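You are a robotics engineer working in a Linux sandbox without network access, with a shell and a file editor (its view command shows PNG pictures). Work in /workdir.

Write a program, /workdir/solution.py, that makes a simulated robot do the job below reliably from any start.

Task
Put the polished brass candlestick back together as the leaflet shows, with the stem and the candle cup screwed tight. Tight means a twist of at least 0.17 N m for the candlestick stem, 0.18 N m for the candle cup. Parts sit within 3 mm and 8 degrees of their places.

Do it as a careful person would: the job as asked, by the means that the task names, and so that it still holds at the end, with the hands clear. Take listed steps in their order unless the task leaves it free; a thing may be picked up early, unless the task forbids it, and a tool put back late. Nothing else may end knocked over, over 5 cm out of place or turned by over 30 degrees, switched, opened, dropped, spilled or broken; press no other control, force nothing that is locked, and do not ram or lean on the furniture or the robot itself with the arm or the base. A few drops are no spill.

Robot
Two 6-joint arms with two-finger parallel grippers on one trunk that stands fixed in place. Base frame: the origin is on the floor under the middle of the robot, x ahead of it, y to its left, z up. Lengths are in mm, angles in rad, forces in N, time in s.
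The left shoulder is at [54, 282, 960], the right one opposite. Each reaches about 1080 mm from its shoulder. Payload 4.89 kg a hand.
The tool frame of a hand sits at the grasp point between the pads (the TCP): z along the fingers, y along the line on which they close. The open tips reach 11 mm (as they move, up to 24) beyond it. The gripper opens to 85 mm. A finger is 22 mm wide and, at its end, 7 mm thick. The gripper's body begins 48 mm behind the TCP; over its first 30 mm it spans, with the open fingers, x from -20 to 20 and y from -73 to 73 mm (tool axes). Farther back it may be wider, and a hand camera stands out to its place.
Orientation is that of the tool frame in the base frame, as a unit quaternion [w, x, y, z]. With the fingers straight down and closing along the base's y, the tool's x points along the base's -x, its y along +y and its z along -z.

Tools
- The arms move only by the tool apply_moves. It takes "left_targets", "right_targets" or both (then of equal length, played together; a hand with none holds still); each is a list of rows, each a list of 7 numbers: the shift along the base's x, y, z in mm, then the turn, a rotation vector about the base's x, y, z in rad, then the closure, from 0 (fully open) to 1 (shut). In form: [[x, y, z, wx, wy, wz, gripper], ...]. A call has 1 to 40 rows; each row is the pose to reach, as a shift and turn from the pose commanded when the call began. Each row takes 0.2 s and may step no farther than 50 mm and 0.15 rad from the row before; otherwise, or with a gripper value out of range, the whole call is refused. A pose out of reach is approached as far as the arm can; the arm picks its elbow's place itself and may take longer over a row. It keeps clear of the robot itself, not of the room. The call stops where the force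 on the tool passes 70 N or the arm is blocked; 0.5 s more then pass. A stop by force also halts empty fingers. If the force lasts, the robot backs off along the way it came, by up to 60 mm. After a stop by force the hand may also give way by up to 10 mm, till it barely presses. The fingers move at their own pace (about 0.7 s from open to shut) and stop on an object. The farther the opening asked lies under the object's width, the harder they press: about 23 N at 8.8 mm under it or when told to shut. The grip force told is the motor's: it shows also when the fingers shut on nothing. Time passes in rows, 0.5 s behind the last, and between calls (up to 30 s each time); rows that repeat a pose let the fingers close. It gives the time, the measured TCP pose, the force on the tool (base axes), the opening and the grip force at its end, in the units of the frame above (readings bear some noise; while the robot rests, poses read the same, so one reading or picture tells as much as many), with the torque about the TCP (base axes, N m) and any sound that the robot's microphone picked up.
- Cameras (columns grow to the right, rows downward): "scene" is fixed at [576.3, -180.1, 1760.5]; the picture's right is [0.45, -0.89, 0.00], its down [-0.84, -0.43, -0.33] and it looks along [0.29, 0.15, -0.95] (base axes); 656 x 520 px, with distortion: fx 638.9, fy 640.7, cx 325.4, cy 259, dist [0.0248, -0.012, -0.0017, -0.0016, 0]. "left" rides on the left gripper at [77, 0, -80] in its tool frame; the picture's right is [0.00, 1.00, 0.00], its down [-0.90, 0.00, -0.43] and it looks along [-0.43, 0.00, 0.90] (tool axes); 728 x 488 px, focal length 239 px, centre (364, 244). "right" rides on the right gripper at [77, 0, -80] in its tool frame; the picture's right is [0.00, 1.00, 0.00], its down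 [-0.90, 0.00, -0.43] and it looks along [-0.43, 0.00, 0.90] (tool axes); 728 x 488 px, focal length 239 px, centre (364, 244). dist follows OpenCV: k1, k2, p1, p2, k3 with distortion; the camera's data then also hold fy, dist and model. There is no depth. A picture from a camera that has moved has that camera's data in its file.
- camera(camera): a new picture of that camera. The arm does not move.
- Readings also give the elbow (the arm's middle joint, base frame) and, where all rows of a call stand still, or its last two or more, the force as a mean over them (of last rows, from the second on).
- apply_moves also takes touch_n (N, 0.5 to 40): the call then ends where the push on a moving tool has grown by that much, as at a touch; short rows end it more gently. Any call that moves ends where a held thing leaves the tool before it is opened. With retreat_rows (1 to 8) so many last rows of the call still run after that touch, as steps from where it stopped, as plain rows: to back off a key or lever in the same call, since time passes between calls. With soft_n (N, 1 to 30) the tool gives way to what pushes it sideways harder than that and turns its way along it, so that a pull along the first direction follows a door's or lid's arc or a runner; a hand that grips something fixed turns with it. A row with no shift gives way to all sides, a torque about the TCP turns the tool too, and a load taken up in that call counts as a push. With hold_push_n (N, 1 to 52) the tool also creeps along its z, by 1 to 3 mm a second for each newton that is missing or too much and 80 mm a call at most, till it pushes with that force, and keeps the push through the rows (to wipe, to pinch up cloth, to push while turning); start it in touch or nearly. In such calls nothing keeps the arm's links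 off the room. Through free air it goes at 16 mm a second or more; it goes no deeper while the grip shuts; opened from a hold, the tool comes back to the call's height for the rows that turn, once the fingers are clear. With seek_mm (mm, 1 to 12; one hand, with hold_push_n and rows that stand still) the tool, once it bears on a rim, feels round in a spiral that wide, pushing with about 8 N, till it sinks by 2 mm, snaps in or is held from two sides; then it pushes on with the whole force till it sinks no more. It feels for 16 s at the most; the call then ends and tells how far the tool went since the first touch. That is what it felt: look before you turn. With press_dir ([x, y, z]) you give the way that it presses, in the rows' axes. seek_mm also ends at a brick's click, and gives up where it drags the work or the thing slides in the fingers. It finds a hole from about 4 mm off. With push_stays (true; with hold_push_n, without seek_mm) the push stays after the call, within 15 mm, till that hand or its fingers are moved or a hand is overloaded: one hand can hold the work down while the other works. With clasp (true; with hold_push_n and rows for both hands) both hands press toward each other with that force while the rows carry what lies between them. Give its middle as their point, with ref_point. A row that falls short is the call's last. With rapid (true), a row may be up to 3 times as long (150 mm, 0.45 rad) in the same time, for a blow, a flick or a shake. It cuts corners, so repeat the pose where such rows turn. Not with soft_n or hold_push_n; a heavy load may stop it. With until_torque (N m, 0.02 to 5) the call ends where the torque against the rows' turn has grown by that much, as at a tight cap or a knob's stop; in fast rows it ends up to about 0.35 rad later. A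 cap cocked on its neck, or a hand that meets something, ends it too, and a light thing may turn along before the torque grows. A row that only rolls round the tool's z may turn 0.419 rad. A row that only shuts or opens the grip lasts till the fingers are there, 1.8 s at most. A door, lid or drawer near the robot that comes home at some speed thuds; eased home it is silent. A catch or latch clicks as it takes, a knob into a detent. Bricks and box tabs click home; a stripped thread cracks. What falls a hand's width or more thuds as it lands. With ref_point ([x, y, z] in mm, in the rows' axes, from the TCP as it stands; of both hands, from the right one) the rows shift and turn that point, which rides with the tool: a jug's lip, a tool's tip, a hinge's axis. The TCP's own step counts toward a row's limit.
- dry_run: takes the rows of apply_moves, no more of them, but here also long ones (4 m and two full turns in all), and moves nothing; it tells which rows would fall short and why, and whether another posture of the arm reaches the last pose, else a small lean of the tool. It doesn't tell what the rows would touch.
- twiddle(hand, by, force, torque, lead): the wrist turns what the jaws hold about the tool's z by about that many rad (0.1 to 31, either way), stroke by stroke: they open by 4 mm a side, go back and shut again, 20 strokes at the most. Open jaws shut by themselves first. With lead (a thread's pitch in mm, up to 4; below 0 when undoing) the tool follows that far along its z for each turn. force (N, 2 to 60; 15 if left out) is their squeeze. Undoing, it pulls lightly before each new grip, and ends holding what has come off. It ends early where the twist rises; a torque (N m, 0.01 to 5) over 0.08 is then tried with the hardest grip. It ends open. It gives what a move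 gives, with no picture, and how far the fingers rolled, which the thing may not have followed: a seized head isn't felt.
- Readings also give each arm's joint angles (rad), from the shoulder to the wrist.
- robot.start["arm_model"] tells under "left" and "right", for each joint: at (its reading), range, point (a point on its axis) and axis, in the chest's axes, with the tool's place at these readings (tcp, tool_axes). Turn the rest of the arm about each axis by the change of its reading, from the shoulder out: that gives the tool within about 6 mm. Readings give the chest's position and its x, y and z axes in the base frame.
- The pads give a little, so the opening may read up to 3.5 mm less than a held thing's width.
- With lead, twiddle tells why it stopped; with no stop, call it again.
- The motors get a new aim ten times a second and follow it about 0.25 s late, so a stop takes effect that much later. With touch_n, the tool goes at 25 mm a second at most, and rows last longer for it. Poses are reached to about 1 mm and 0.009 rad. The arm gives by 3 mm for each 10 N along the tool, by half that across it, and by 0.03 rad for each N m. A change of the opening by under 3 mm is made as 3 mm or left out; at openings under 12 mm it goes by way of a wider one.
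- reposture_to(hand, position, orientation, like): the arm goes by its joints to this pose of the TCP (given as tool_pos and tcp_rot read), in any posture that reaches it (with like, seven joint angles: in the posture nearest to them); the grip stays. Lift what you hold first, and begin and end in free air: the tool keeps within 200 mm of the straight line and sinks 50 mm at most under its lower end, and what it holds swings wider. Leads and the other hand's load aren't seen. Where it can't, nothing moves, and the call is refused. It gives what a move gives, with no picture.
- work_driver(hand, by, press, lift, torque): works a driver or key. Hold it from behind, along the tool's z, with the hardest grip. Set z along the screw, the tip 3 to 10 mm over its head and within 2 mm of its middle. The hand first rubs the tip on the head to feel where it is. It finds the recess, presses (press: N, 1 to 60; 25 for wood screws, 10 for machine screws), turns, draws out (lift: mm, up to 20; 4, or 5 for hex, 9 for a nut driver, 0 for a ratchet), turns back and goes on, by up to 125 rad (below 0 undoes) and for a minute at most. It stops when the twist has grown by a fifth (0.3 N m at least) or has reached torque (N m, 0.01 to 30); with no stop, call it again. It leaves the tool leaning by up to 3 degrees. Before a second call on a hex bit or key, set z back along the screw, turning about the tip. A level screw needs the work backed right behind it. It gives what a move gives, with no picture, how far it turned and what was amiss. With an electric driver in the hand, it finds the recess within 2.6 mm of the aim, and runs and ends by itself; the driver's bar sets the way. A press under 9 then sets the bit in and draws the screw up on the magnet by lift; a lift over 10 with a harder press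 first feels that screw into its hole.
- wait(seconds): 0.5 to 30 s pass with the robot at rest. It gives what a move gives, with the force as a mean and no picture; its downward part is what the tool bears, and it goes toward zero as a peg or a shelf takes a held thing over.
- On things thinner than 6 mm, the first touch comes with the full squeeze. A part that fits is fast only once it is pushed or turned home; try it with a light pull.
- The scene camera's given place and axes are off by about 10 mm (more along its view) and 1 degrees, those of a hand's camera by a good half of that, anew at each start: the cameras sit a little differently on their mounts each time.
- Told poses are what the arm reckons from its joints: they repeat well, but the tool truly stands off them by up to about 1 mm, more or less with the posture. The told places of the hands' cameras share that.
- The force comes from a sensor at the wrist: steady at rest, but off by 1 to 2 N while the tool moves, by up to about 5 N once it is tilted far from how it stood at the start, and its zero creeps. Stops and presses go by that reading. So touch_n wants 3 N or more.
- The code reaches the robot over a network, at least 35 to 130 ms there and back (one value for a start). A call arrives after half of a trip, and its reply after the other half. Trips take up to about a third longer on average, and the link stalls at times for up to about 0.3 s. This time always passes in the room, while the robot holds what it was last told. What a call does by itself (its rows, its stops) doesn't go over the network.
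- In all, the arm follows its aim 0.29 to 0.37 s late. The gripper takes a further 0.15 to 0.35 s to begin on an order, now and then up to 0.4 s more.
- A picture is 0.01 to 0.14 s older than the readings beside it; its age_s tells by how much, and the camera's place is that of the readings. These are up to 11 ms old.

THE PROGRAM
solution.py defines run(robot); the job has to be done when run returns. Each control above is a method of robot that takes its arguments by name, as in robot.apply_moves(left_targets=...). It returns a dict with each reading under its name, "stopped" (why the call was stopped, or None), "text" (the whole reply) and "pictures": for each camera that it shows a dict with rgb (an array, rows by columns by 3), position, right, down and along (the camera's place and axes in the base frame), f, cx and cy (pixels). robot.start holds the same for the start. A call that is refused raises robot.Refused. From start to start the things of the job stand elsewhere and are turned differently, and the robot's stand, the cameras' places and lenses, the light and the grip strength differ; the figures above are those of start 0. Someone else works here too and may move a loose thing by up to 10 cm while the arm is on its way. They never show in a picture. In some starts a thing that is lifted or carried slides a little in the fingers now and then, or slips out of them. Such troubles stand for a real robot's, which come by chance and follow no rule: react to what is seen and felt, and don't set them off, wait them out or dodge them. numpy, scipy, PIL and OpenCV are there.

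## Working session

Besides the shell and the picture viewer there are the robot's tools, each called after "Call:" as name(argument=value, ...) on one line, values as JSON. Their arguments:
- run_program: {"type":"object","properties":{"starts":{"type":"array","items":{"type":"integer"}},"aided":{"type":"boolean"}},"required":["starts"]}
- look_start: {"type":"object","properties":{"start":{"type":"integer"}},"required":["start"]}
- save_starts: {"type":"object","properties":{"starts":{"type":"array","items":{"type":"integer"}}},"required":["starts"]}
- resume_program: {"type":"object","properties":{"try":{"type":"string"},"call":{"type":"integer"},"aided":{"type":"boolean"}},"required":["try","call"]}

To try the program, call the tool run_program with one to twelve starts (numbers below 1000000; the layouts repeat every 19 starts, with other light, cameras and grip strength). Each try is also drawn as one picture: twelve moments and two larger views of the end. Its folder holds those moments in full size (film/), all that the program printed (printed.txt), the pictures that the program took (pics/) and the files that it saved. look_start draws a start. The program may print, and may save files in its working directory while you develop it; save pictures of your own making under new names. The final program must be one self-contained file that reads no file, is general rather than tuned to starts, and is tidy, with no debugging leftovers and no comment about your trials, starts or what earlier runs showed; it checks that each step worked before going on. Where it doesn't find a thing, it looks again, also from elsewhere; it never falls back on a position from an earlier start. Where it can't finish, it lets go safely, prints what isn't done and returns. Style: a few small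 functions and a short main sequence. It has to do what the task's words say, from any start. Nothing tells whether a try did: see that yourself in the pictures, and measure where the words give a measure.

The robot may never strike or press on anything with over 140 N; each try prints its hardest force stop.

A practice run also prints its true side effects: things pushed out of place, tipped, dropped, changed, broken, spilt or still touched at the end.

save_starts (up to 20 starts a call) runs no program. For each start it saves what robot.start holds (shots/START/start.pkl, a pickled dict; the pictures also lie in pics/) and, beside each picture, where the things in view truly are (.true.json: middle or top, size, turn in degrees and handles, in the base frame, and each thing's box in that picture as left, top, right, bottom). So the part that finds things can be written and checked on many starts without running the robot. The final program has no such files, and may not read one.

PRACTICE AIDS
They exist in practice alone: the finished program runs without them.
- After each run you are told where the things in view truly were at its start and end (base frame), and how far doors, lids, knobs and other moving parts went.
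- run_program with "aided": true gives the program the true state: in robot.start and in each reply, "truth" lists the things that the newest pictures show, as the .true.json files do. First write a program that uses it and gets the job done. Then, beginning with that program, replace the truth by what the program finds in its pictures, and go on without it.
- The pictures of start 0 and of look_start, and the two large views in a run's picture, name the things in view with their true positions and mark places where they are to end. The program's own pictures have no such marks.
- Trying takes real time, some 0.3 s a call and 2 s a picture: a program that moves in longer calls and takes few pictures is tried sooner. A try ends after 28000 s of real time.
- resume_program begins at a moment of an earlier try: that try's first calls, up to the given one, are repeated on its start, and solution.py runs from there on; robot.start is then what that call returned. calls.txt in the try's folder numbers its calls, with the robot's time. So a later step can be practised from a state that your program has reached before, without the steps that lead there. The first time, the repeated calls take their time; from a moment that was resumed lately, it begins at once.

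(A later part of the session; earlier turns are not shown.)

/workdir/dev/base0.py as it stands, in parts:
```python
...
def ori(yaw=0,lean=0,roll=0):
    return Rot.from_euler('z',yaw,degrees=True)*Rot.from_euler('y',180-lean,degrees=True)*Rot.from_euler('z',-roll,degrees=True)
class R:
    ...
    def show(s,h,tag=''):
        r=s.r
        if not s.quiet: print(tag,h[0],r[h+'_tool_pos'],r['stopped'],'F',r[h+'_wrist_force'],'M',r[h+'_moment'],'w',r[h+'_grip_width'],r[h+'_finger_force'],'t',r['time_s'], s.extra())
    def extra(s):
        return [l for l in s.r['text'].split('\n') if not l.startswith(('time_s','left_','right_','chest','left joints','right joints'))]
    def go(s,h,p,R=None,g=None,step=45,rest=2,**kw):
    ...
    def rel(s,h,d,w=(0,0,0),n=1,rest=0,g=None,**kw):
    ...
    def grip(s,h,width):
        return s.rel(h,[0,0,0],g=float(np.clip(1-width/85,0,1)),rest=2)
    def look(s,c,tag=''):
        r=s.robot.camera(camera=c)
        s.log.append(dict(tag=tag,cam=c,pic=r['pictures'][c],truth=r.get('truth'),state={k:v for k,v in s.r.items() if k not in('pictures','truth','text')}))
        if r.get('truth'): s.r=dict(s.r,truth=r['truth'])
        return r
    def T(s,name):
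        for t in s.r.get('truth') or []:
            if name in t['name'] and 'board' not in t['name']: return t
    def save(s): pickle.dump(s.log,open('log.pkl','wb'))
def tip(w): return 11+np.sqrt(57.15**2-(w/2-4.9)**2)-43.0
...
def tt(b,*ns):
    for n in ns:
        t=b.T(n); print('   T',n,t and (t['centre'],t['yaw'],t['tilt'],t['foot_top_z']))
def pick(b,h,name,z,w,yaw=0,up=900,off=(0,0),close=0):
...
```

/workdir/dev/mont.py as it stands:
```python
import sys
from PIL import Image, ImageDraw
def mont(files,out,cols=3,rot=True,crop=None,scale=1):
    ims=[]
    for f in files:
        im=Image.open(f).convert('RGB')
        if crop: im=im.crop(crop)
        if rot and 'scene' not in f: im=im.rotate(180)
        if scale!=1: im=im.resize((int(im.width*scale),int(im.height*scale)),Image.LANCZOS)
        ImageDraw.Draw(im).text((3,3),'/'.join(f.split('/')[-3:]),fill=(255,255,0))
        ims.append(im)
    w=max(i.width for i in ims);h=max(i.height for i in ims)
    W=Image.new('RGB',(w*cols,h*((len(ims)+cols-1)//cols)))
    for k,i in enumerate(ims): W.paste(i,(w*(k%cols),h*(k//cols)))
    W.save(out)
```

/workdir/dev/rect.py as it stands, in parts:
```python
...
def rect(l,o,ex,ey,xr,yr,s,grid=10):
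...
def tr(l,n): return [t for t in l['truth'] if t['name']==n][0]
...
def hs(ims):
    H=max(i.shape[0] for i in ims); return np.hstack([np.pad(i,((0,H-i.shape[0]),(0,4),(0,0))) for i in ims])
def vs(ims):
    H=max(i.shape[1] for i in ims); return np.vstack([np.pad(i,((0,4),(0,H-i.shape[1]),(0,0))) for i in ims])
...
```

View /tmp/a.png

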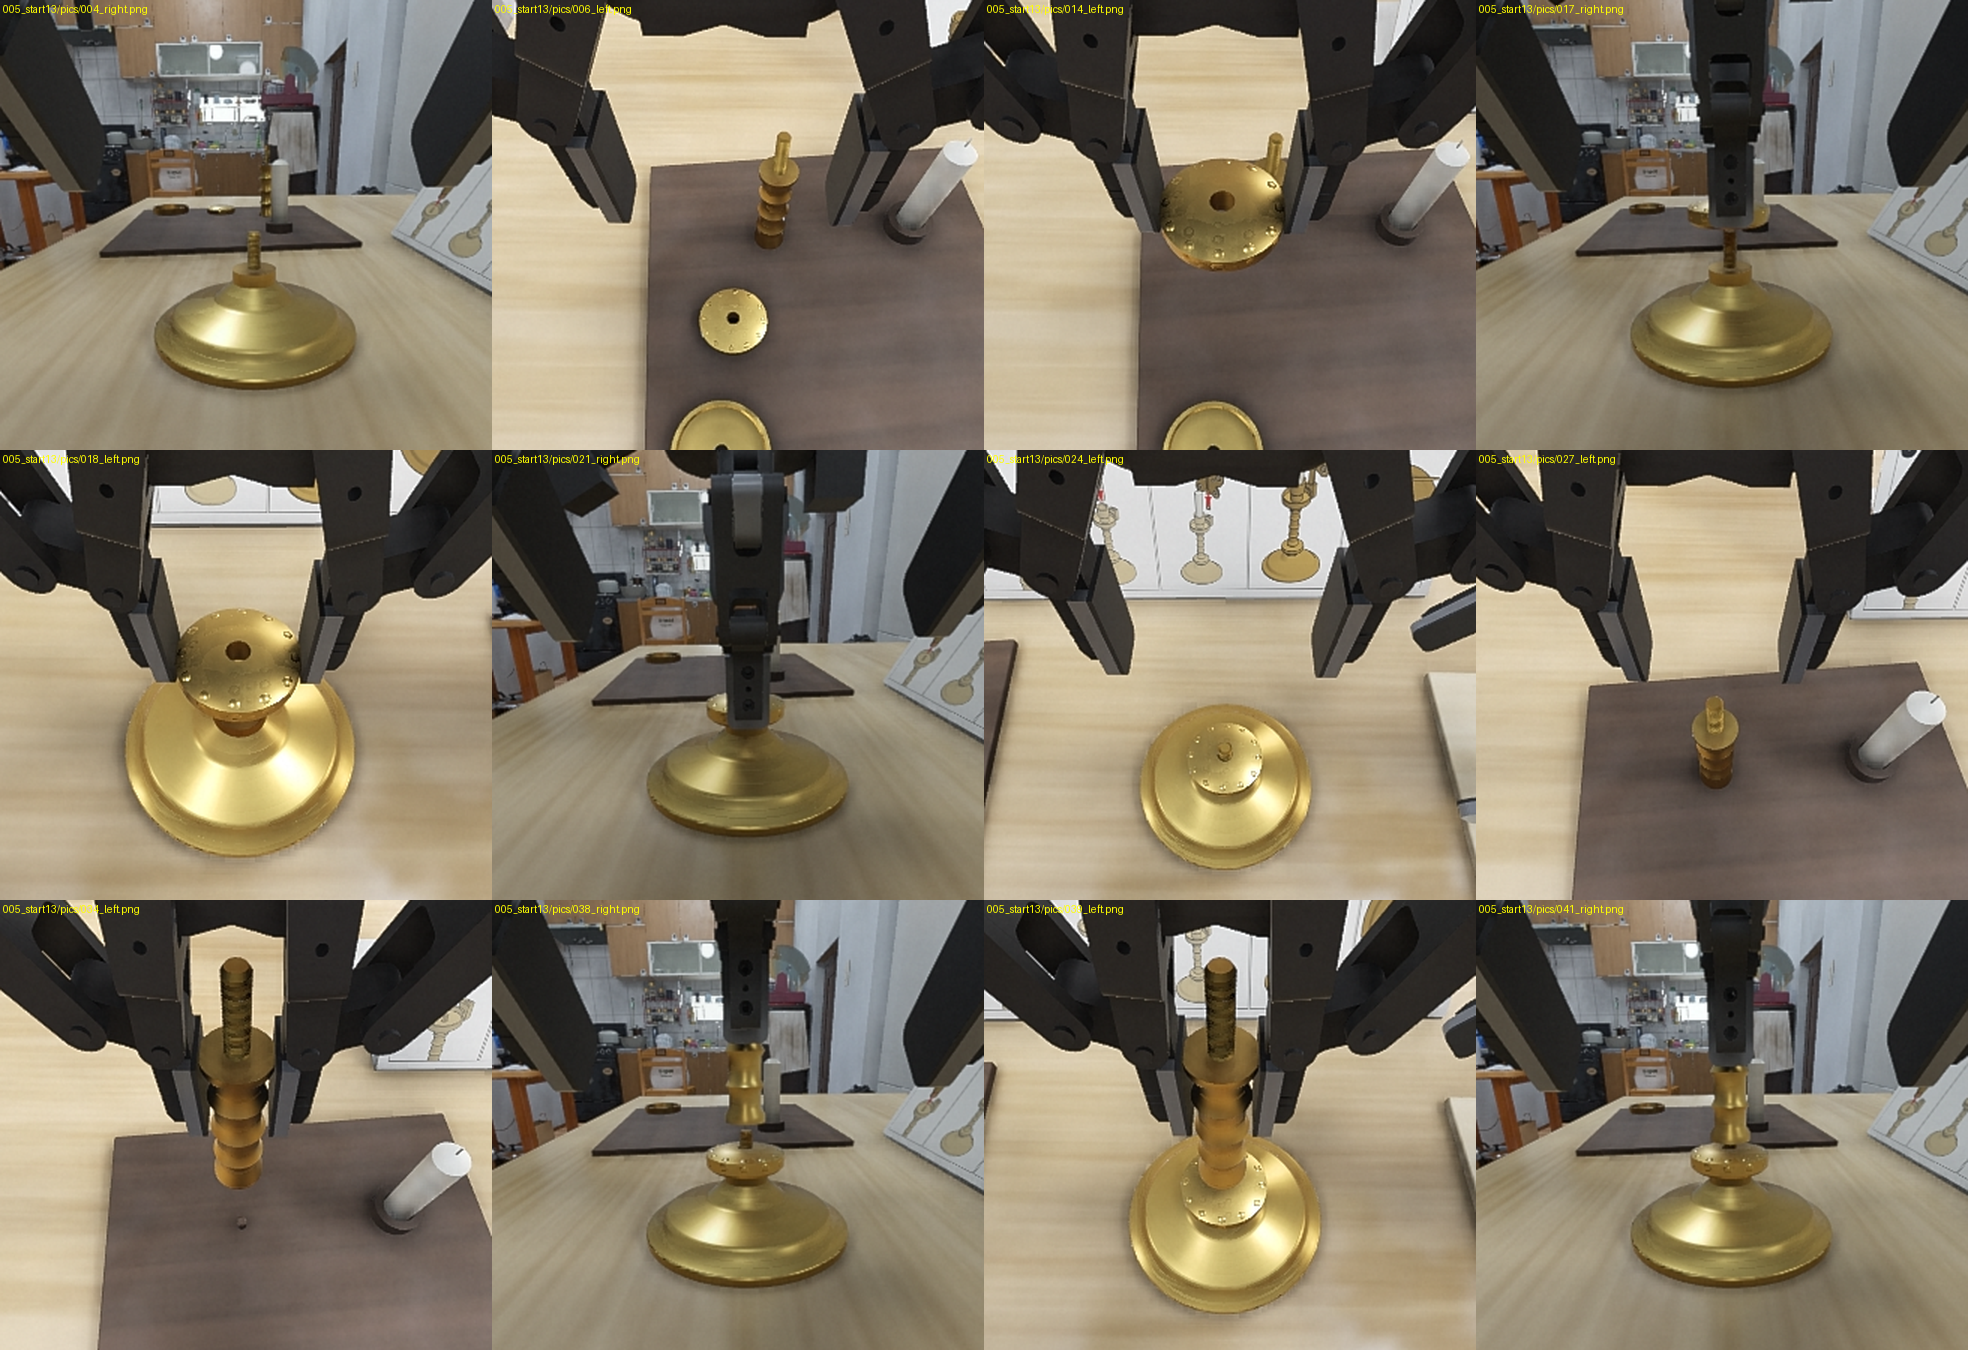

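View /workdir/runs/005_start13/film.png

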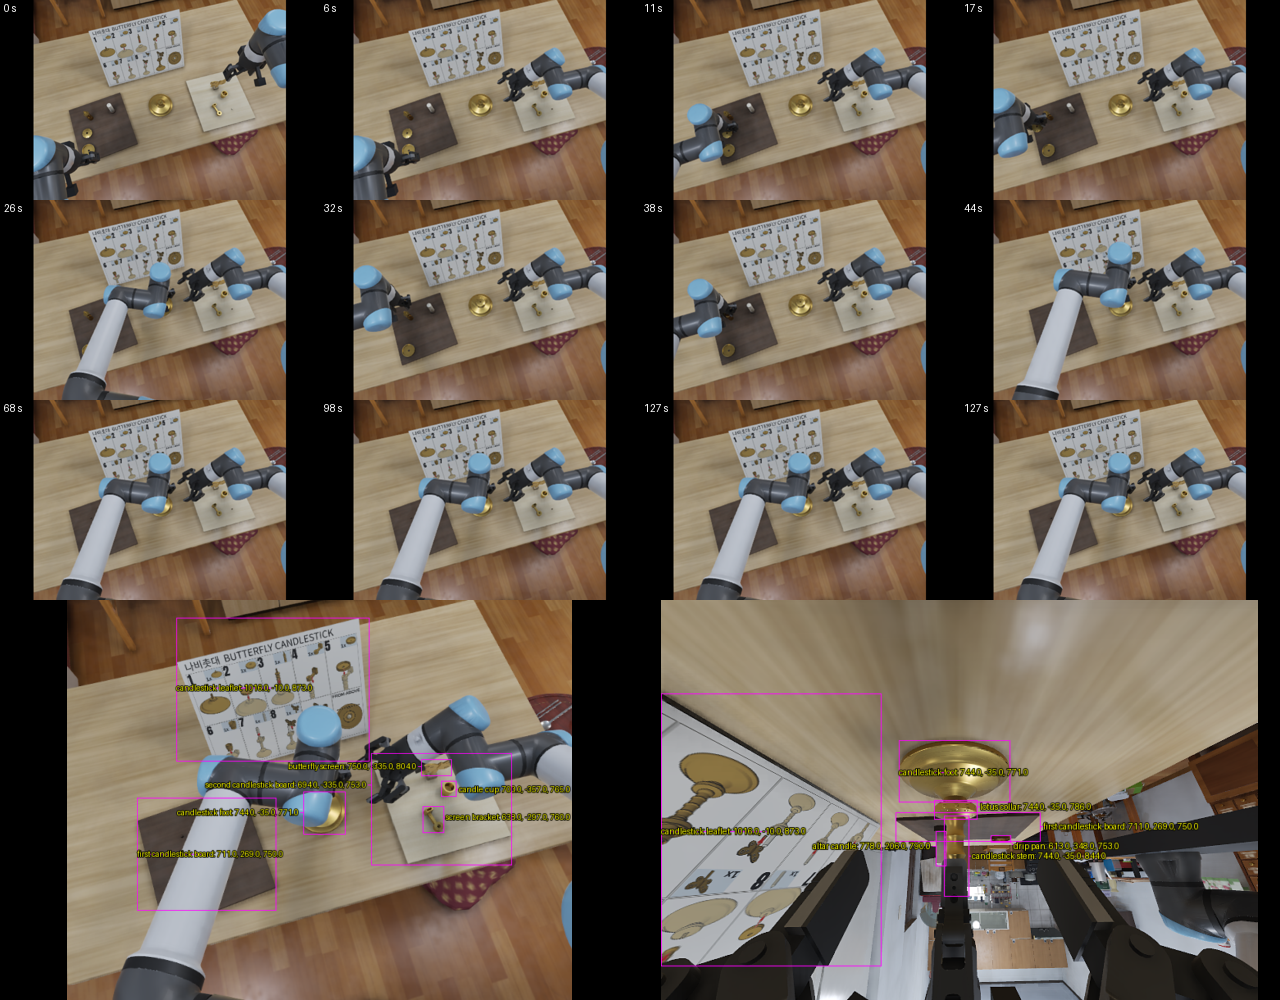

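```bash
cd /workdir; tail -4 runs/005_start13/calls.txt; cat dev/base0.py > solution.py; cat >> solution.py <<'E'
def run(robot):
    b=R(robot); b.g['left']=1-35/85
    f=np.array(b.T('foot')['centre'][:2])
    b.rel('right',[0,0,60],n=3); b.go('right',[f[0]-110,f[1]-60,930],ori(25,30))
    for k in range(3):
        b.r=robot.twiddle(hand='left',by=6.3,force=15,torque=0.22,lead=1.25); b.show('left','twiddle'); b.look('right','tw'); tt(b,'stem','foot','collar')
    b.save()
E
```

```text
37 97.8 s twiddle
38 97.8 s camera
39 126.5 s twiddle
40 126.7 s camera
```

Call:
resume_program(try="runs/005_start13", call=40, aided=true)

```text
start 13: the program ran to its end; ended at 195 s after 8 calls; force stops 0; side effects: none; picture: runs/006_start13/film.png
truly, at the start (base frame, mm): candlestick foot middle [744.0, -35.0, 771.0], turned 120.0 degrees; lotus collar middle [695.0, 342.0, 754.0], turned -122.0 degrees; screen bracket middle [638.0, -297.0, 760.0], turned -77.0 degrees; drip pan middle [613.0, 348.0, 753.0], turned 105.0 degrees; altar candle middle [778.0, 206.0, 790.0], turned -84.0 degrees; butterfly screen middle [751.0, -335.0, 804.0], turned -90.0 degrees; candlestick stem middle [767.0, 315.0, 799.0], turned -84.0 degrees; candle cup middle [703.0, -357.0, 765.0], turned -84.0 degrees; second candlestick board middle [694.0, -335.0, 753.0], turned -90.0 degrees; first candlestick board middle [711.0, 269.0, 750.0], turned -84.0 degrees
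truly, at the end (base frame, mm): candlestick foot middle [744.0, -35.0, 771.0], turned 120.0 degrees; lotus collar middle [744.0, -35.0, 786.0], turned -122.0 degrees; screen bracket middle [638.0, -297.0, 760.0], turned -77.0 degrees; drip pan middle [613.0, 348.0, 753.0], turned 105.0 degrees; altar candle middle [778.0, 206.0, 790.0], turned -84.0 degrees; butterfly screen middle [750.0, -335.0, 804.0], turned -90.0 degrees; candlestick stem middle [744.0, -35.0, 843.0], turned -94.0 degrees; candle cup middle [703.0, -357.0, 765.0], turned -85.0 degrees; candlestick leaflet middle [1016.0, -10.0, 873.0], turned -88.0 degrees; second candlestick board middle [694.0, -335.0, 753.0], turned -90.0 degrees; first candlestick board middle [711.0, 269.0, 750.0], turned -84.0 degrees
rel [ 0.  0. 60.] {} r [743.9, -144.7, 911.3] None F [-4.1, -2.9, -3.0] M [0.58, -0.41, -0.42] w 85.2 0.1 t 128.1 []
go [634. -95. 930.] err [ 0.1 -0.2  0.5] 0.23 r [634.1, -95.2, 930.5] None F [-0.9, 0.2, -2.0] M [0.02, -0.24, -0.02] w 85.2 0.0 t 131.1 []
twiddle l [743.7, -35.3, 857.0] None F [-0.1, 0.0, 0.3] M [0.02, -0.02, 0.0] w 35.3 0.0 t 160.3 ['fingers rolled: 6.283', 'strokes: 3']
   T stem ([744.0, -35.0, 843.0], -81.0, 0, [792.0, 894.0])
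   T foot ([744.0, -35.0, 771.0], 120.0, 0, [740.0, 802.0])
   T collar ([744.0, -35.0, 786.0], -122.0, 0, [780.0, 792.0])
twiddle l [743.2, -35.1, 856.7] the twist at the wrist rose to the torque asked for F [-0.1, 0.2, 0.0] M [-0.04, -0.02, 0.01] w 35.3 0.0 t 181.7 ['fingers rolled: 0.297', 'strokes: 2', 'stopped: the twist at the wrist rose to the torque asked for']
   T stem ([744.0, -35.0, 843.0], -93.0, 0, [792.0, 894.0])
   T foot ([744.0, -35.0, 771.0], 120.0, 0, [740.0, 802.0])
   T collar ([744.0, -35.0, 786.0], -122.0, 0, [780.0, 792.0])
twiddle l [743.3, -35.1, 856.7] the twist at the wrist rose to the torque asked for F [0.0, 0.3, 0.1] M [-0.04, 0.01, 0.01] w 35.3 0.0 t 194.3 ['fingers rolled: 0.0', 'strokes: 2', 'stopped: the twist at the wrist rose to the torque asked for']
   T stem ([744.0, -35.0, 843.0], -94.0, 0, [792.0, 894.0])
   T foot ([744.0, -35.0, 771.0], 120.0, 0, [740.0, 802.0])
   T collar ([744.0, -35.0, 786.0], -122.0, 0, [780.0, 792.0])
```

```bash
cd /workdir; tail -3 runs/006_start13/calls.txt; cat dev/base0.py > solution.py; cat >> solution.py <<'E'
def run(robot):
    b=R(robot); b.g['left']=1-35/85; b.quiet=True
    b.grip('left',0)
    for k in range(22):
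        r=b.rel('left',[0,0,0],[0,0,-0.025],rest=2)
        print(k,r['left_moment'],r['left_wrist_force'],r['left_joint angles'][6],r['left_finger_force'],b.T('stem')['yaw'],b.T('foot')['yaw'],b.T('collar')['yaw'],b.extra())
    b.grip('left',35)
    for tq in (0.3,0.45,0.7):
        b.r=robot.twiddle(hand='left',by=1.0,force=15,torque=tq,lead=1.25); print(tq,b.extra()); tt(b,'stem','foot')
    b.grip('left',0); b.quiet=False
    b.rel('left',[0,0,15],n=3,rest=3);tt(b,'stem','foot')
    b.rel('left',[-80,0,0],n=4,rest=3);tt(b,'stem','foot')
    b.rel('left',[0,0,-20],n=8,touch_n=10);tt(b,'stem','foot')
    b.grip('left',60);tt(b,'stem','foot')
E
```

```text
46 181.8 s camera
47 194.3 s twiddle
48 194.5 s camera
```

Call:
resume_program(try="runs/006_start13", call=48, aided=true)

```text
start 13: the program ran to its end; ended at 268 s after 32 calls; force stops 0; side effects: none; picture: runs/007_start13/film.png
truly, at the start (base frame, mm): candlestick foot middle [744.0, -35.0, 771.0], turned 120.0 degrees; lotus collar middle [695.0, 342.0, 754.0], turned -122.0 degrees; screen bracket middle [638.0, -297.0, 760.0], turned -77.0 degrees; drip pan middle [613.0, 348.0, 753.0], turned 105.0 degrees; altar candle middle [778.0, 206.0, 790.0], turned -84.0 degrees; butterfly screen middle [751.0, -335.0, 804.0], turned -90.0 degrees; candlestick stem middle [767.0, 315.0, 799.0], turned -84.0 degrees; candle cup middle [703.0, -357.0, 765.0], turned -84.0 degrees; second candlestick board middle [694.0, -335.0, 753.0], turned -90.0 degrees; first candlestick board middle [711.0, 269.0, 750.0], turned -84.0 degrees
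truly, at the end (base frame, mm): candlestick foot middle [663.0, -35.0, 771.0], turned 120.0 degrees; lotus collar middle [662.0, -35.0, 786.0], turned -124.0 degrees; screen bracket middle [638.0, -297.0, 760.0], turned -77.0 degrees; drip pan middle [613.0, 348.0, 753.0], turned 105.0 degrees; altar candle middle [778.0, 206.0, 790.0], turned -84.0 degrees; butterfly screen middle [750.0, -335.0, 804.0], turned -90.0 degrees; candlestick stem middle [663.0, -35.0, 843.0], turned -96.0 degrees; candle cup middle [703.0, -357.0, 765.0], turned -85.0 degrees; second candlestick board middle [694.0, -335.0, 753.0], turned -90.0 degrees; first candlestick board middle [711.0, 269.0, 750.0], turned -84.0 degrees; candlestick leaflet middle [1016.0, -10.0, 873.0], turned -88.0 degrees
 -0.283 21.4 -95.0 120.0 -124.0 []
14 [0.01, -0.04, 0.12] [-0.3, 0.0, -0.1] -0.309 21.3 -95.0 120.0 -124.0 []
15 [0.0, -0.04, 0.1] [-0.1, 0.0, 0.1] -0.332 22.0 -95.0 120.0 -124.0 []
16 [0.01, -0.01, 0.1] [0.0, 0.0, 0.0] -0.36 22.1 -95.0 120.0 -124.0 []
17 [0.03, -0.02, 0.03] [0.0, 0.1, -0.1] -0.386 22.7 -95.0 120.0 -124.0 []
18 [0.01, -0.02, 0.06] [-0.2, 0.3, 0.1] -0.41 21.7 -95.0 120.0 -124.0 []
19 [0.03, -0.03, 0.13] [-0.1, -0.2, 0.1] -0.431 22.2 -95.0 120.0 -124.0 []
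20 [0.02, -0.01, 0.18] [0.0, -0.1, 0.2] -0.456 21.8 -96.0 120.0 -124.0 []
21 [-0.01, -0.07, 0.21] [-0.4, 0.2, 0.3] -0.478 21.6 -96.0 120.0 -124.0 []
0.3 ['fingers rolled: 0.0', 'strokes: 2', 'stopped: the twist at the wrist rose to the torque asked for']
   T stem ([744.0, -35.0, 843.0], -96.0, 0, [792.0, 894.0])
   T foot ([744.0, -35.0, 771.0], 120.0, 0, [740.0, 802.0])
0.45 ['fingers rolled: 0.995', 'strokes: 1']
   T stem ([744.0, -35.0, 843.0], -96.0, 0, [792.0, 894.0])
   T foot ([744.0, -35.0, 771.0], 120.0, 0, [740.0, 802.0])
0.7 ['fingers rolled: 0.995', 'strokes: 1']
   T stem ([744.0, -35.0, 843.0], -96.0, 0, [792.0, 894.0])
   T foot ([744.0, -35.0, 771.0], 120.0, 0, [740.0, 802.0])
rel [ 0.  0. 15.] {} l [743.6, -34.8, 871.0] None F [-0.3, -0.2, -12.5] M [0.04, -0.04, -0.01] w 22.3 21.2 t 261.5 []
   T stem ([744.0, -35.0, 857.0], -96.0, 0, [806.0, 908.0])
   T foot ([744.0, -35.0, 785.0], 120.0, 0, [754.0, 817.0])
rel [-80.   0.   0.] {} l [664.2, -35.1, 871.4] None F [0.5, 0.2, -12.1] M [-0.02, 0.05, 0.01] w 22.3 22.0 t 263.7 []
   T stem ([664.0, -35.0, 858.0], -96.0, 1, [807.0, 909.0])
   T foot ([663.0, -35.0, 786.0], 120.0, 1, [754.0, 818.0])
rel [  0.   0. -20.] {'touch_n': 10} l [664.4, -34.4, 857.6] stopped in row 8 (left hand): the force on the tool changed by as much as was asked (hand on the other arm); the commanded pose now lies on the row's line, as far along as the tool got F [1.9, 0.7, -9.1] M [-0.06, 0.31, 0.02] w 22.3 21.5 t 266.1 ["stopped in row 8 (left hand): the force on the tool changed by as much as was asked (hand on the other arm); the commanded pose now lies on the row's line, as far along as the tool got"]
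   T stem ([664.0, -35.0, 844.0], -96.0, 1, [793.0, 895.0])
   T foot ([663.0, -35.0, 772.0], 120.0, 1, [740.0, 805.0])
rel [0. 0. 0.] {} l [664.4, -35.4, 859.2] None F [1.9, 0.5, 2.4] M [-0.12, 0.26, 0.04] w 60.0 0.1 t 268.1 []
   T stem ([663.0, -35.0, 843.0], -96.0, 0, [792.0, 894.0])
   T foot ([663.0, -35.0, 771.0], 120.0, 0, [740.0, 802.0])
```

```bash
cd /workdir; head -14 runs/007_start13/printed.txt
```

```text
0 [-0.01, 0.01, 0.29] [0.1, 0.1, 0.1] 0.045 21.7 -94.0 120.0 -123.0 []
1 [0.01, 0.07, 0.25] [0.4, 0.0, -0.5] 0.019 21.9 -94.0 120.0 -123.0 []
2 [0.06, 0.02, 0.25] [0.2, -0.3, -0.4] -0.007 21.8 -94.0 120.0 -123.0 []
3 [0.05, 0.0, 0.24] [-0.1, -0.3, -0.3] -0.028 21.8 -94.0 120.0 -123.0 []
4 [0.01, 0.0, 0.21] [0.0, 0.0, -0.2] -0.059 21.6 -94.0 120.0 -123.0 []
5 [0.01, -0.04, 0.21] [-0.2, 0.0, 0.0] -0.079 21.3 -95.0 120.0 -123.0 []
6 [-0.04, 0.0, 0.19] [0.0, 0.4, 0.0] -0.11 22.2 -95.0 120.0 -123.0 []
7 [-0.01, 0.02, 0.17] [0.0, 0.2, 0.2] -0.131 21.8 -95.0 120.0 -123.0 []
8 [0.02, 0.02, 0.19] [0.1, -0.1, 0.1] -0.157 21.8 -95.0 120.0 -123.0 []
9 [0.01, -0.01, 0.19] [0.0, 0.0, 0.1] -0.182 21.4 -95.0 120.0 -123.0 []
10 [-0.04, 0.0, 0.17] [0.0, 0.3, 0.1] -0.209 21.9 -95.0 120.0 -123.0 []
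11 [-0.02, -0.03, 0.17] [-0.2, 0.2, 0.3] -0.232 22.2 -95.0 120.0 -123.0 []
12 [0.02, -0.01, 0.14] [-0.2, -0.1, 0.3] -0.257 21.8 -95.0 120.0 -124.0 []
13 [0.05, -0.02, 0.14] [-0.1, -0.4, 0.1] -0.283 21.4 -95.0 120.0 -124.0 []
```

```bash
cd /workdir/dev; cat > rect2.py <<'E'
from rect import *
ls=[l for l in L if l['tag']=='screen bracket']
t=tr(ls[0],'screen bracket'); y=np.radians(t['yaw']); ex=np.array([np.cos(y),np.sin(y),0]); ey=np.array([-ex[1],ex[0],0]); o=np.array([*t['centre'][:2],748])
rows=[]
for z in (24,12):
    rows.append(hs([rect(l,o+[0,0,z],ey,-ex,(-42,42),(-22,22),7,5) for l in ls[:3]]))
rows.append(hs([rect(l,o+s*ex*11,ey,np.array([0,0,1.]),(-42,42),(-10,40),7,5) for l,s in ((ls[1],1),(ls[2],-1))]))
cv2.imwrite('/tmp/a.png',vs(rows))
E
python3 rect2.py
```

```text
(no output)
```

View /tmp/a.png

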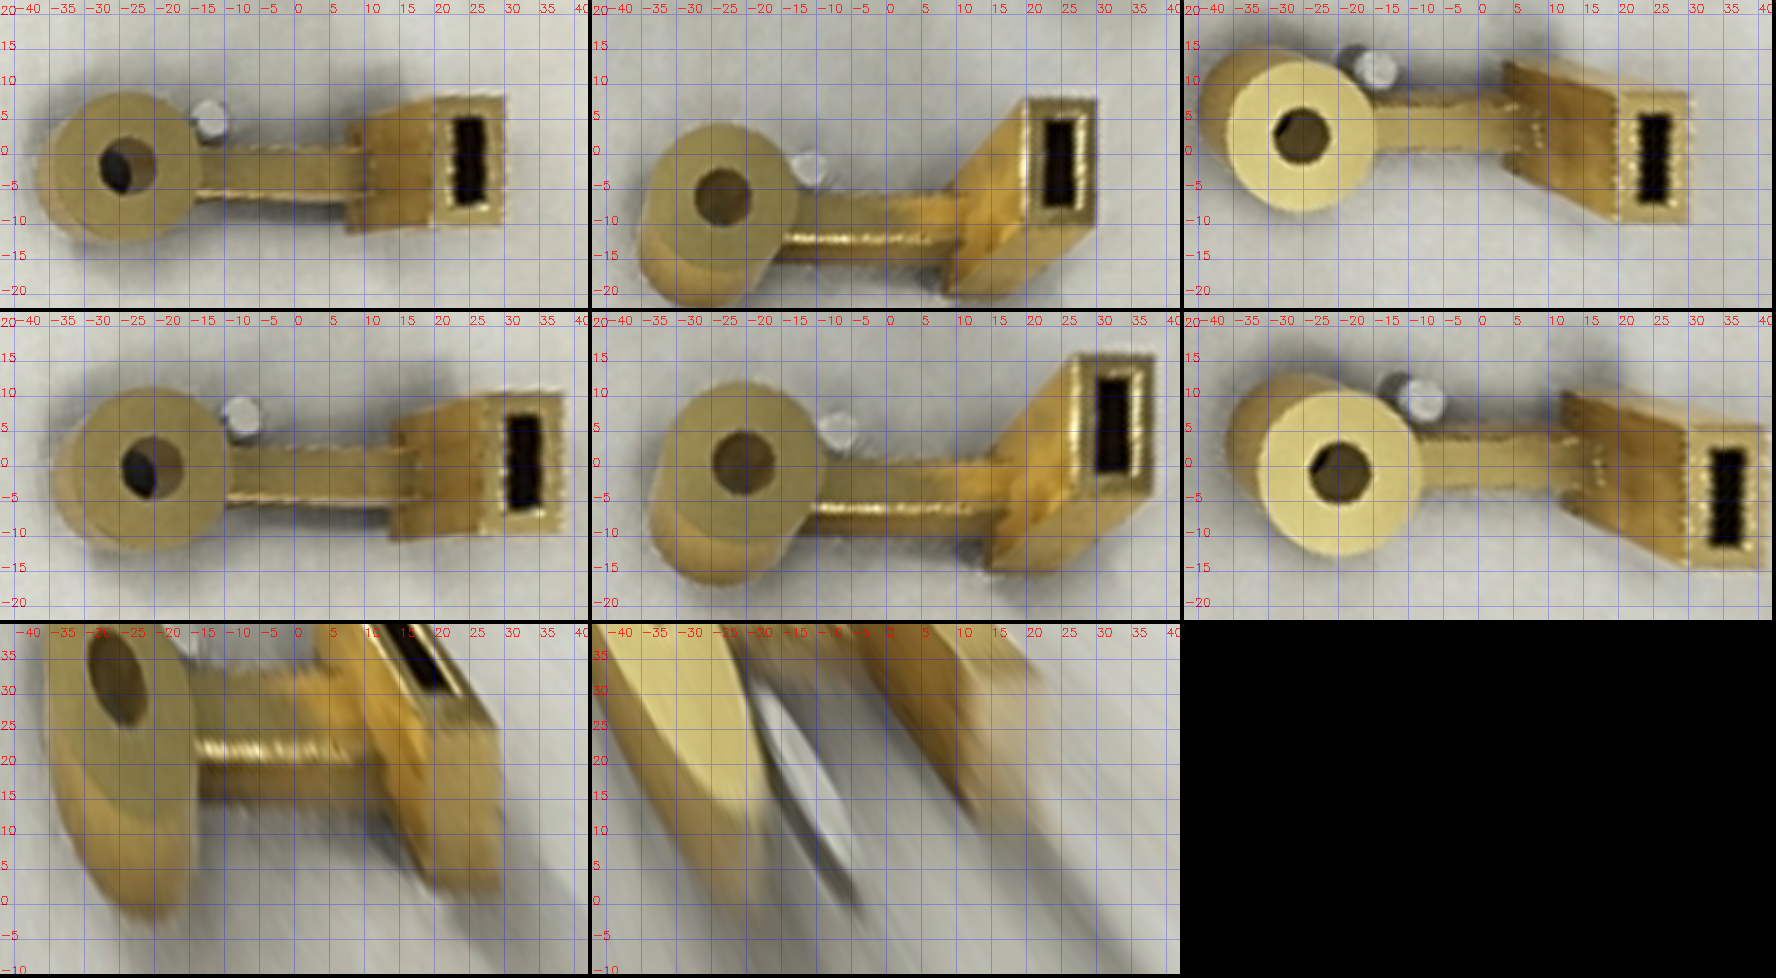

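```bash
cd /workdir; cat dev/base0.py > solution.py; cat >> solution.py <<'E'
def run(robot):
    b=R(robot); b.g['left']=1-35/85
    f=np.array(b.T('foot')['centre'][:2])
    b.rel('left',[0,0,120],n=3); b.look('left','stem on'); b.go('left',[600,300,1000],ori(0),g=0)
    b.go('right',[650,-250,980],ori(0))
    t=b.T('bracket'); a=np.radians(t['yaw']+90); u=np.array([np.cos(a),np.sin(a)])
    pick(b,'right','bracket',750+tip(23),23,yaw=np.degrees(a),up=920,off=-20.5*u)
    b.go('right',[*f,960],ori(0)); 
    b.go('left',[f[0],f[1]+130,960],ori(-90,35))
    b.go('right',[*f,894+5+26.7],ori(0)); b.look('right','over');b.look('left','over'); tt(b,'bracket','stem')
    b.rel('right',[0,0,-36],n=18,touch_n=5); tt(b,'bracket'); b.look('left','on')
    b.grip('right',40); b.rel('right',[0,0,100],n=3); b.look('right','bracket on'); tt(b,'bracket')
    b.go('right',[650,-300,1000]); 
    b.go('left',[650,250,1000],ori(0))
    pick(b,'left','pan',749.5+tip(58),58,up=930)
    b.go('left',[*f,960],ori(0)); 
    b.go('right',[f[0],f[1]-130,960],ori(90,35))
    b.go('left',[*f,894+5+21.3],ori(0)); b.look('left','over');b.look('right','over'); tt(b,'pan')
    b.rel('left',[0,0,-24],n=12,touch_n=5); tt(b,'pan','bracket'); b.look('right','on')
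    b.grip('left',76); b.rel('left',[0,0,100],n=3); b.look('left','pan on'); tt(b,'pan','bracket')
    b.go('left',[650,250,1000],ori(0)); b.go('right',[650,-300,1000],ori(0)); 
    pick(b,'right','cup',748+14+tip(31),31,up=930)
    b.go('right',[*f,970],ori(0)); 
    b.go('left',[f[0],f[1]+130,960],ori(-90,35))
    b.go('right',[*f,894+5+38.2],ori(0)); b.look('right','over');b.look('left','over'); tt(b,'cup')
    b.rel('right',[0,0,-18],n=9,touch_n=5); tt(b,'cup','pan','bracket'); b.look('left','on')
    b.go('left',[650,250,1000],ori(0))
    b.r=robot.twiddle(hand='right',by=31,force=15,torque=0.26,lead=1.25); b.show('right','twiddle'); b.look('right','tw'); tt(b,'cup','pan','bracket','stem','foot')
    b.save()
E
```

```text
(no output)
```

Call:
resume_program(try="runs/006_start13", call=48, aided=true)

```text
start 13: the program ran to its end; ended at 360 s after 62 calls; force stops 0; side effects: none; picture: runs/008_start13/film.png
truly, at the start (base frame, mm): candlestick foot middle [744.0, -35.0, 771.0], turned 120.0 degrees; lotus collar middle [695.0, 342.0, 754.0], turned -122.0 degrees; screen bracket middle [638.0, -297.0, 760.0], turned -77.0 degrees; drip pan middle [613.0, 348.0, 753.0], turned 105.0 degrees; altar candle middle [778.0, 206.0, 790.0], turned -84.0 degrees; butterfly screen middle [751.0, -335.0, 804.0], turned -90.0 degrees; candlestick stem middle [767.0, 315.0, 799.0], turned -84.0 degrees; candle cup middle [703.0, -357.0, 765.0], turned -84.0 degrees; second candlestick board middle [694.0, -335.0, 753.0], turned -90.0 degrees; first candlestick board middle [711.0, 269.0, 750.0], turned -84.0 degrees
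truly, at the end (base frame, mm): candlestick foot middle [744.0, -35.0, 771.0], turned 120.0 degrees; lotus collar middle [744.0, -35.0, 786.0], turned -122.0 degrees; screen bracket middle [763.0, -36.0, 879.0], turned -90.0 degrees; drip pan middle [744.0, -35.0, 886.0], turned 104.0 degrees; altar candle middle [778.0, 206.0, 790.0], turned -84.0 degrees; butterfly screen middle [750.0, -335.0, 804.0], turned -90.0 degrees; candlestick stem middle [744.0, -35.0, 843.0], turned -94.0 degrees; candle cup middle [744.0, -35.0, 903.0], turned -33.0 degrees; first candlestick board middle [711.0, 269.0, 750.0], turned -84.0 degrees; candlestick leaflet middle [1016.0, -10.0, 873.0], turned -88.0 degrees; second candlestick board middle [694.0, -335.0, 753.0], turned -90.0 degrees
06, -0.01] w 55.2 0.1 t 268.7 []
go [ 703.  -357.   826.2] err [0.  0.3 0.2] 0.16 r [703.0, -356.7, 826.4] None F [-0.2, -0.3, 1.0] M [0.03, -0.03, 0.01] w 55.2 0.1 t 270.6 []
go [ 703.  -357.   786.2] err [ 0.1  0.  -0.2] 0.11 r [703.1, -357.0, 786.0] None F [-0.7, -0.6, 1.2] M [0.09, -0.11, 0.0] w 55.2 0.1 t 272.4 []
rel [0. 0. 0.] {} r [703.1, -356.9, 786.0] None F [-0.5, -0.6, 1.2] M [0.09, -0.09, -0.01] w 30.5 21.6 t 274.4 []
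   T cup ([703.0, -357.0, 765.0], -84.0, 0, [748.0, 782.0])
rel [ 0.  0. 30.] {} r [703.2, -356.9, 816.5] None F [-0.1, -0.3, -0.5] M [0.05, 0.0, -0.02] w 30.5 21.9 t 276.0 []
go [ 703. -357.  930.] err [-0.4 -0.1  0.3] 0.16 r [702.6, -357.1, 930.3] None F [0.0, -0.4, -0.3] M [0.04, 0.0, -0.03] w 30.5 21.4 t 277.8 []
   T cup ([703.0, -357.0, 909.0], -84.0, 0, [892.0, 926.0])
go [744. -35. 970.] err [-0.5  0.  -0.3] 0.16 r [743.5, -35.0, 969.7] None F [-0.1, -0.4, -0.3] M [0.05, -0.03, -0.01] w 30.5 21.9 t 280.7 []
go [744.  95. 960.] err [ 0.  -0.1 -0.7] 0.12 l [744.0, 94.9, 959.3] None F [-1.9, 0.3, -0.3] M [-0.03, -0.19, 0.12] w 76.1 0.0 t 284.3 []
go [744.  -35.  937.2] err [ 0.8 -0.5  0.1] 0.34 r [744.8, -35.5, 937.3] None F [-0.2, -0.3, -0.1] M [0.04, -0.04, 0.0] w 30.5 22.1 t 285.7 []
   T cup ([745.0, -36.0, 916.0], -85.0, 0, [899.0, 933.0])
rel [  0.   0. -18.] {'touch_n': 5} r [743.9, -35.4, 928.1] stopped in row 7 (right hand): the force on the tool changed by as much as was asked; the commanded pose now lies on the row's line, as far along as the tool got F [-0.4, -0.6, 1.5] M [0.11, -0.01, 0.01] w 30.5 21.9 t 287.9 ["stopped in row 7 (right hand): the force on the tool changed by as much as was asked; the commanded pose now lies on the row's line, as far along as the tool got"]
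   T cup ([744.0, -35.0, 907.0], -85.0, 0, [890.0, 924.0])
   T pan ([744.0, -35.0, 887.0], 104.0, 0, [881.0, 892.0])
   T bracket ([763.0, -35.0, 879.0], -90.0, 0, [867.0, 891.0])
go [ 650  250 1000] err [0.1 0.  0.3] 0.34 l [650.1, 250.0, 1000.3] None F [0.1, -0.4, 0.0] M [0.06, 0.0, 0.0] w 76.1 0.1 t 291.6 []
twiddle r [743.9, -35.0, 925.6] None F [-0.6, -0.1, 1.3] M [0.0, -0.07, 0.01] w 45.6 0.0 t 360.3 ['fingers rolled: 17.977', 'strokes: 7']
   T cup ([744.0, -35.0, 903.0], -33.0, 0, [886.0, 920.0])
   T pan ([744.0, -35.0, 886.0], 104.0, 0, [881.0, 892.0])
   T bracket ([763.0, -36.0, 879.0], -90.0, 0, [867.0, 891.0])
   T stem ([744.0, -35.0, 843.0], -94.0, 0, [792.0, 894.0])
   T foot ([744.0, -35.0, 771.0], 120.0, 0, [740.0, 802.0])
```

```bash
cd /workdir; grep -E "T (bracket|pan)|touch|rel \[0. 0. 0" runs/008_start13/printed.txt | sed 's/stopped in row.*got F/STOP F/; s/\["stop.*//' | head -22; tail -2 runs/008_start13/calls.txt; cd dev; python3 -c "
from mont import *
import glob
F=sorted(glob.glob('../runs/008_start13/pics/*.png'))
print([f[-13:] for f in F])
F=F[-18:]
mont([F[i] for i in (2,3,4,6,8,9,10,12,14,15,16,17)],'/tmp/a.png',4,crop=(200,170,528,430),scale=1.5)"
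```

```text
rel [0. 0. 0.] {} r [618.3, -301.0, 775.4] None F [0.5, 0.1, 0.6] M [-0.01, 0.04, 0.0] w 22.8 22.2 t 208.5 []
   T bracket ([638.0, -297.0, 760.0], -78.0, 0, [748.0, 772.0])
   T bracket ([638.0, -297.0, 905.0], -77.0, 0, [892.0, 917.0])
   T bracket ([764.0, -35.0, 911.0], -91.0, 0, [899.0, 923.0])
rel [  0.   0. -36.] {'touch_n': 5} r [744.1, -35.0, 894.3] STOP F [-0.2, -0.5, 1.0] M [0.07, -0.04, 0.01] w 22.8 21.7 t 224.3 
   T bracket ([764.0, -35.0, 879.0], -91.0, 0, [867.0, 891.0])
rel [0. 0. 0.] {} r [744.1, -35.0, 894.3] None F [-0.5, -0.3, 0.5] M [0.04, -0.08, 0.0] w 40.3 0.1 t 226.2 []
   T bracket ([764.0, -36.0, 878.0], -90.0, 8, [862.0, 894.0])
rel [0. 0. 0.] {} l [612.5, 347.9, 769.3] None F [0.2, 0.2, 0.4] M [-0.05, 0.04, 0.0] w 56.9 21.5 t 242.1 []
   T pan ([613.0, 348.0, 753.0], 105.0, 0, [748.0, 759.0])
   T pan ([613.0, 348.0, 915.0], 105.0, 0, [909.0, 920.0])
   T pan ([744.0, -35.0, 905.0], 105.0, 0, [899.0, 911.0])
rel [  0.   0. -24.] {'touch_n': 5} l [744.4, -35.4, 901.7] STOP F [-0.1, -0.2, 1.1] M [0.0, -0.04, 0.01] w 56.9 21.7 t 257.2 
   T pan ([744.0, -35.0, 886.0], 104.0, 0, [881.0, 892.0])
   T bracket ([763.0, -35.0, 879.0], -90.0, 0, [867.0, 891.0])
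rel [0. 0. 0.] {} l [744.4, -35.4, 901.7] None F [-0.1, -0.1, 0.2] M [0.01, -0.02, 0.01] w 76.1 0.1 t 259.2 []
   T pan ([744.0, -35.0, 886.0], 104.0, 0, [881.0, 892.0])
   T bracket ([763.0, -35.0, 879.0], -90.0, 0, [867.0, 891.0])
rel [0. 0. 0.] {} r [703.1, -356.9, 786.0] None F [-0.5, -0.6, 1.2] M [0.09, -0.09, -0.01] w 30.5 21.6 t 274.4 []
rel [  0.   0. -18.] {'touch_n': 5} r [743.9, -35.4, 928.1] STOP F [-0.4, -0.6, 1.5] M [0.11, -0.01, 0.01] w 30.5 21.9 t 287.9 
   T pan ([744.0, -35.0, 887.0], 104.0, 0, [881.0, 892.0])
   T bracket ([763.0, -35.0, 879.0], -90.0, 0, [867.0, 891.0])
109 360.3 s twiddle
110 360.4 s camera
['065_right.png', '/067_left.png', '071_right.png', '078_right.png', '083_right.png', '/084_left.png', '/086_left.png', '089_right.png', '/094_left.png', '/101_left.png', '/105_left.png', '106_right.png', '109_right.png', '/112_left.png', '116_right.png', '123_right.png', '127_right.png', '/128_left.png', '/131_left.png', '135_right.png']
```

View /tmp/a.png

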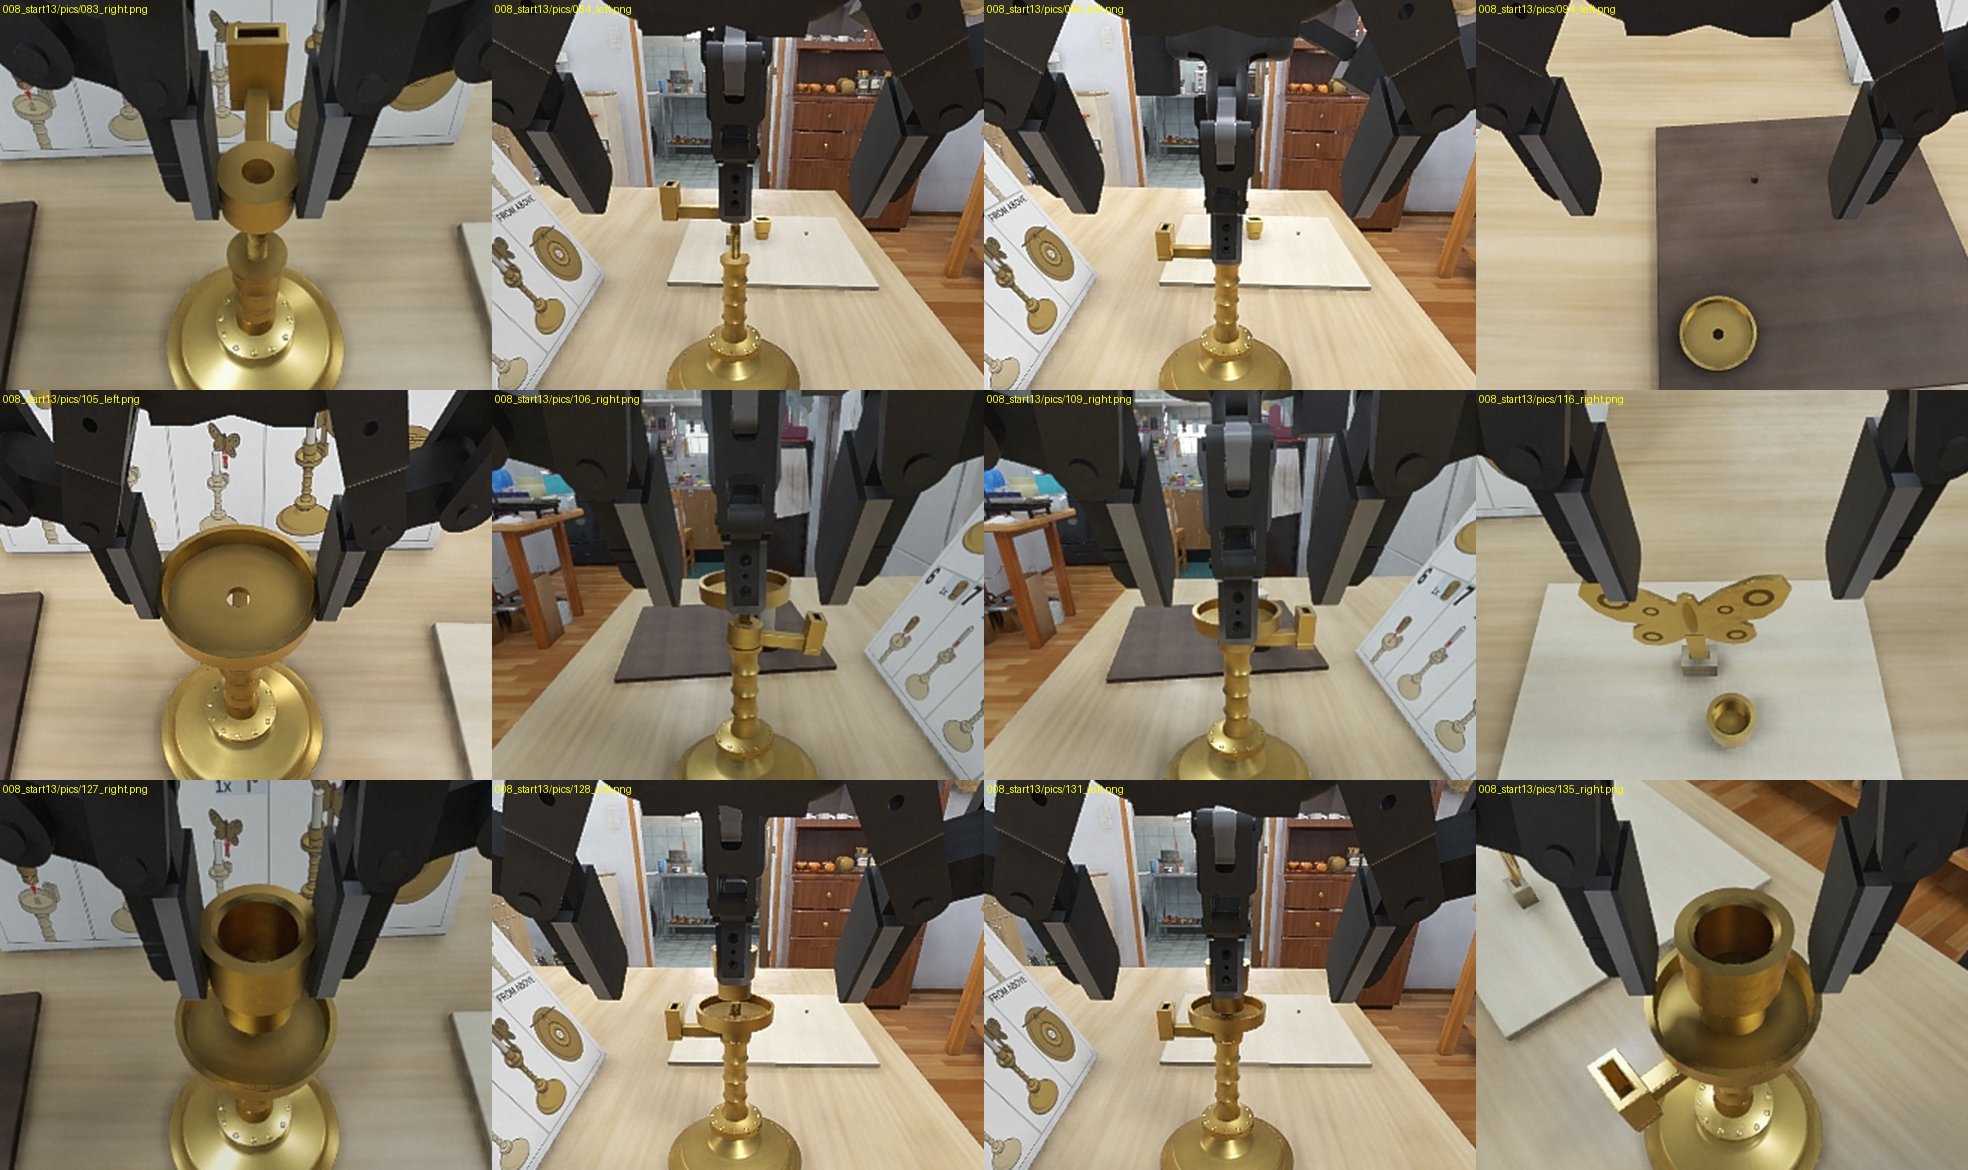

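```bash
cd /workdir; cat dev/base0.py > solution.py; cat >> solution.py <<'E'
def run(robot):
    b=R(robot); b.g['right']=1-45/85
    f=np.array(b.T('foot')['centre'][:2])
    print(b.r['right_joint angles'])
    b.r=robot.twiddle(hand='right',by=31,force=15,torque=0.26,lead=1.25); b.show('right','twiddle'); tt(b,'cup','pan','bracket','stem','foot')
    print(b.r['right_joint angles'])
    b.rel('right',[0,0,60],n=3); b.look('right','cup on'); b.go('right',[650,-300,1000],ori(0),g=0)
    b.quiet=True
    pick(b,'left','altar',748+70,20,up=1000)
    b.go('left',[*f,1020],ori(0)); 
    b.go('right',[f[0],f[1]-130,980],ori(90,35))
    b.quiet=False
    b.go('left',[*f,919+5+70],ori(0)); b.look('left','over');b.look('right','over'); tt(b,'altar')
    b.rel('left',[0,0,-30],n=15,touch_n=5); tt(b,'altar'); b.look('right','on')
    b.rel('left',[0,0,0],rest=8,hold_push_n=10); tt(b,'altar'); 
    b.rel('left',[0,0,3],rest=1); 
    b.grip('left',45); b.rel('left',[0,0,70],n=3); b.look('left','candle on'); tt(b,'altar')
    b.quiet=True
    b.go('left',[650,250,1000],ori(0)); b.go('right',[650,-300,1000],ori(0)); 
    t=b.T('butterfly'); a=t['yaw']+180
    c=np.array(t['centre'][:2])+np.array([-np.sin(np.radians(t['yaw'])),np.cos(np.radians(t['yaw']))])*(-2)
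    b.go('right',[*c,930],ori(a),g=1-30/85); b.look('right','screen')
    b.quiet=False
    b.go('right',[*c,748+103],ori(a),step=15); b.grip('right',0); tt(b,'butterfly')
    b.rel('right',[0,0,40],n=4); b.go('right',[*c,1030]); b.look('right','held screen'); tt(b,'butterfly','bracket')
    t=b.T('bracket'); a=np.radians(t['yaw']+90); s=f+45.5*np.array([np.cos(a),np.sin(a)])
    b.go('right',[*s,1030],ori(t['yaw']+180)); 
    b.go('left',[f[0]-70,f[1]+120,980],ori(-50,35))
    b.go('right',[*s,891+5+103]); b.look('right','over');b.look('left','over'); tt(b,'butterfly')
    b.rel('right',[0,0,-30],n=15,touch_n=5); tt(b,'butterfly','bracket'); b.look('left','on')
    b.grip('right',16); tt(b,'butterfly','altar'); b.rel('right',[0,0,60],n=3); b.look('right','done'); b.look('left','done'); tt(b,'butterfly','bracket','altar','cup')
    b.save()
E
```

```text
(no output)
```

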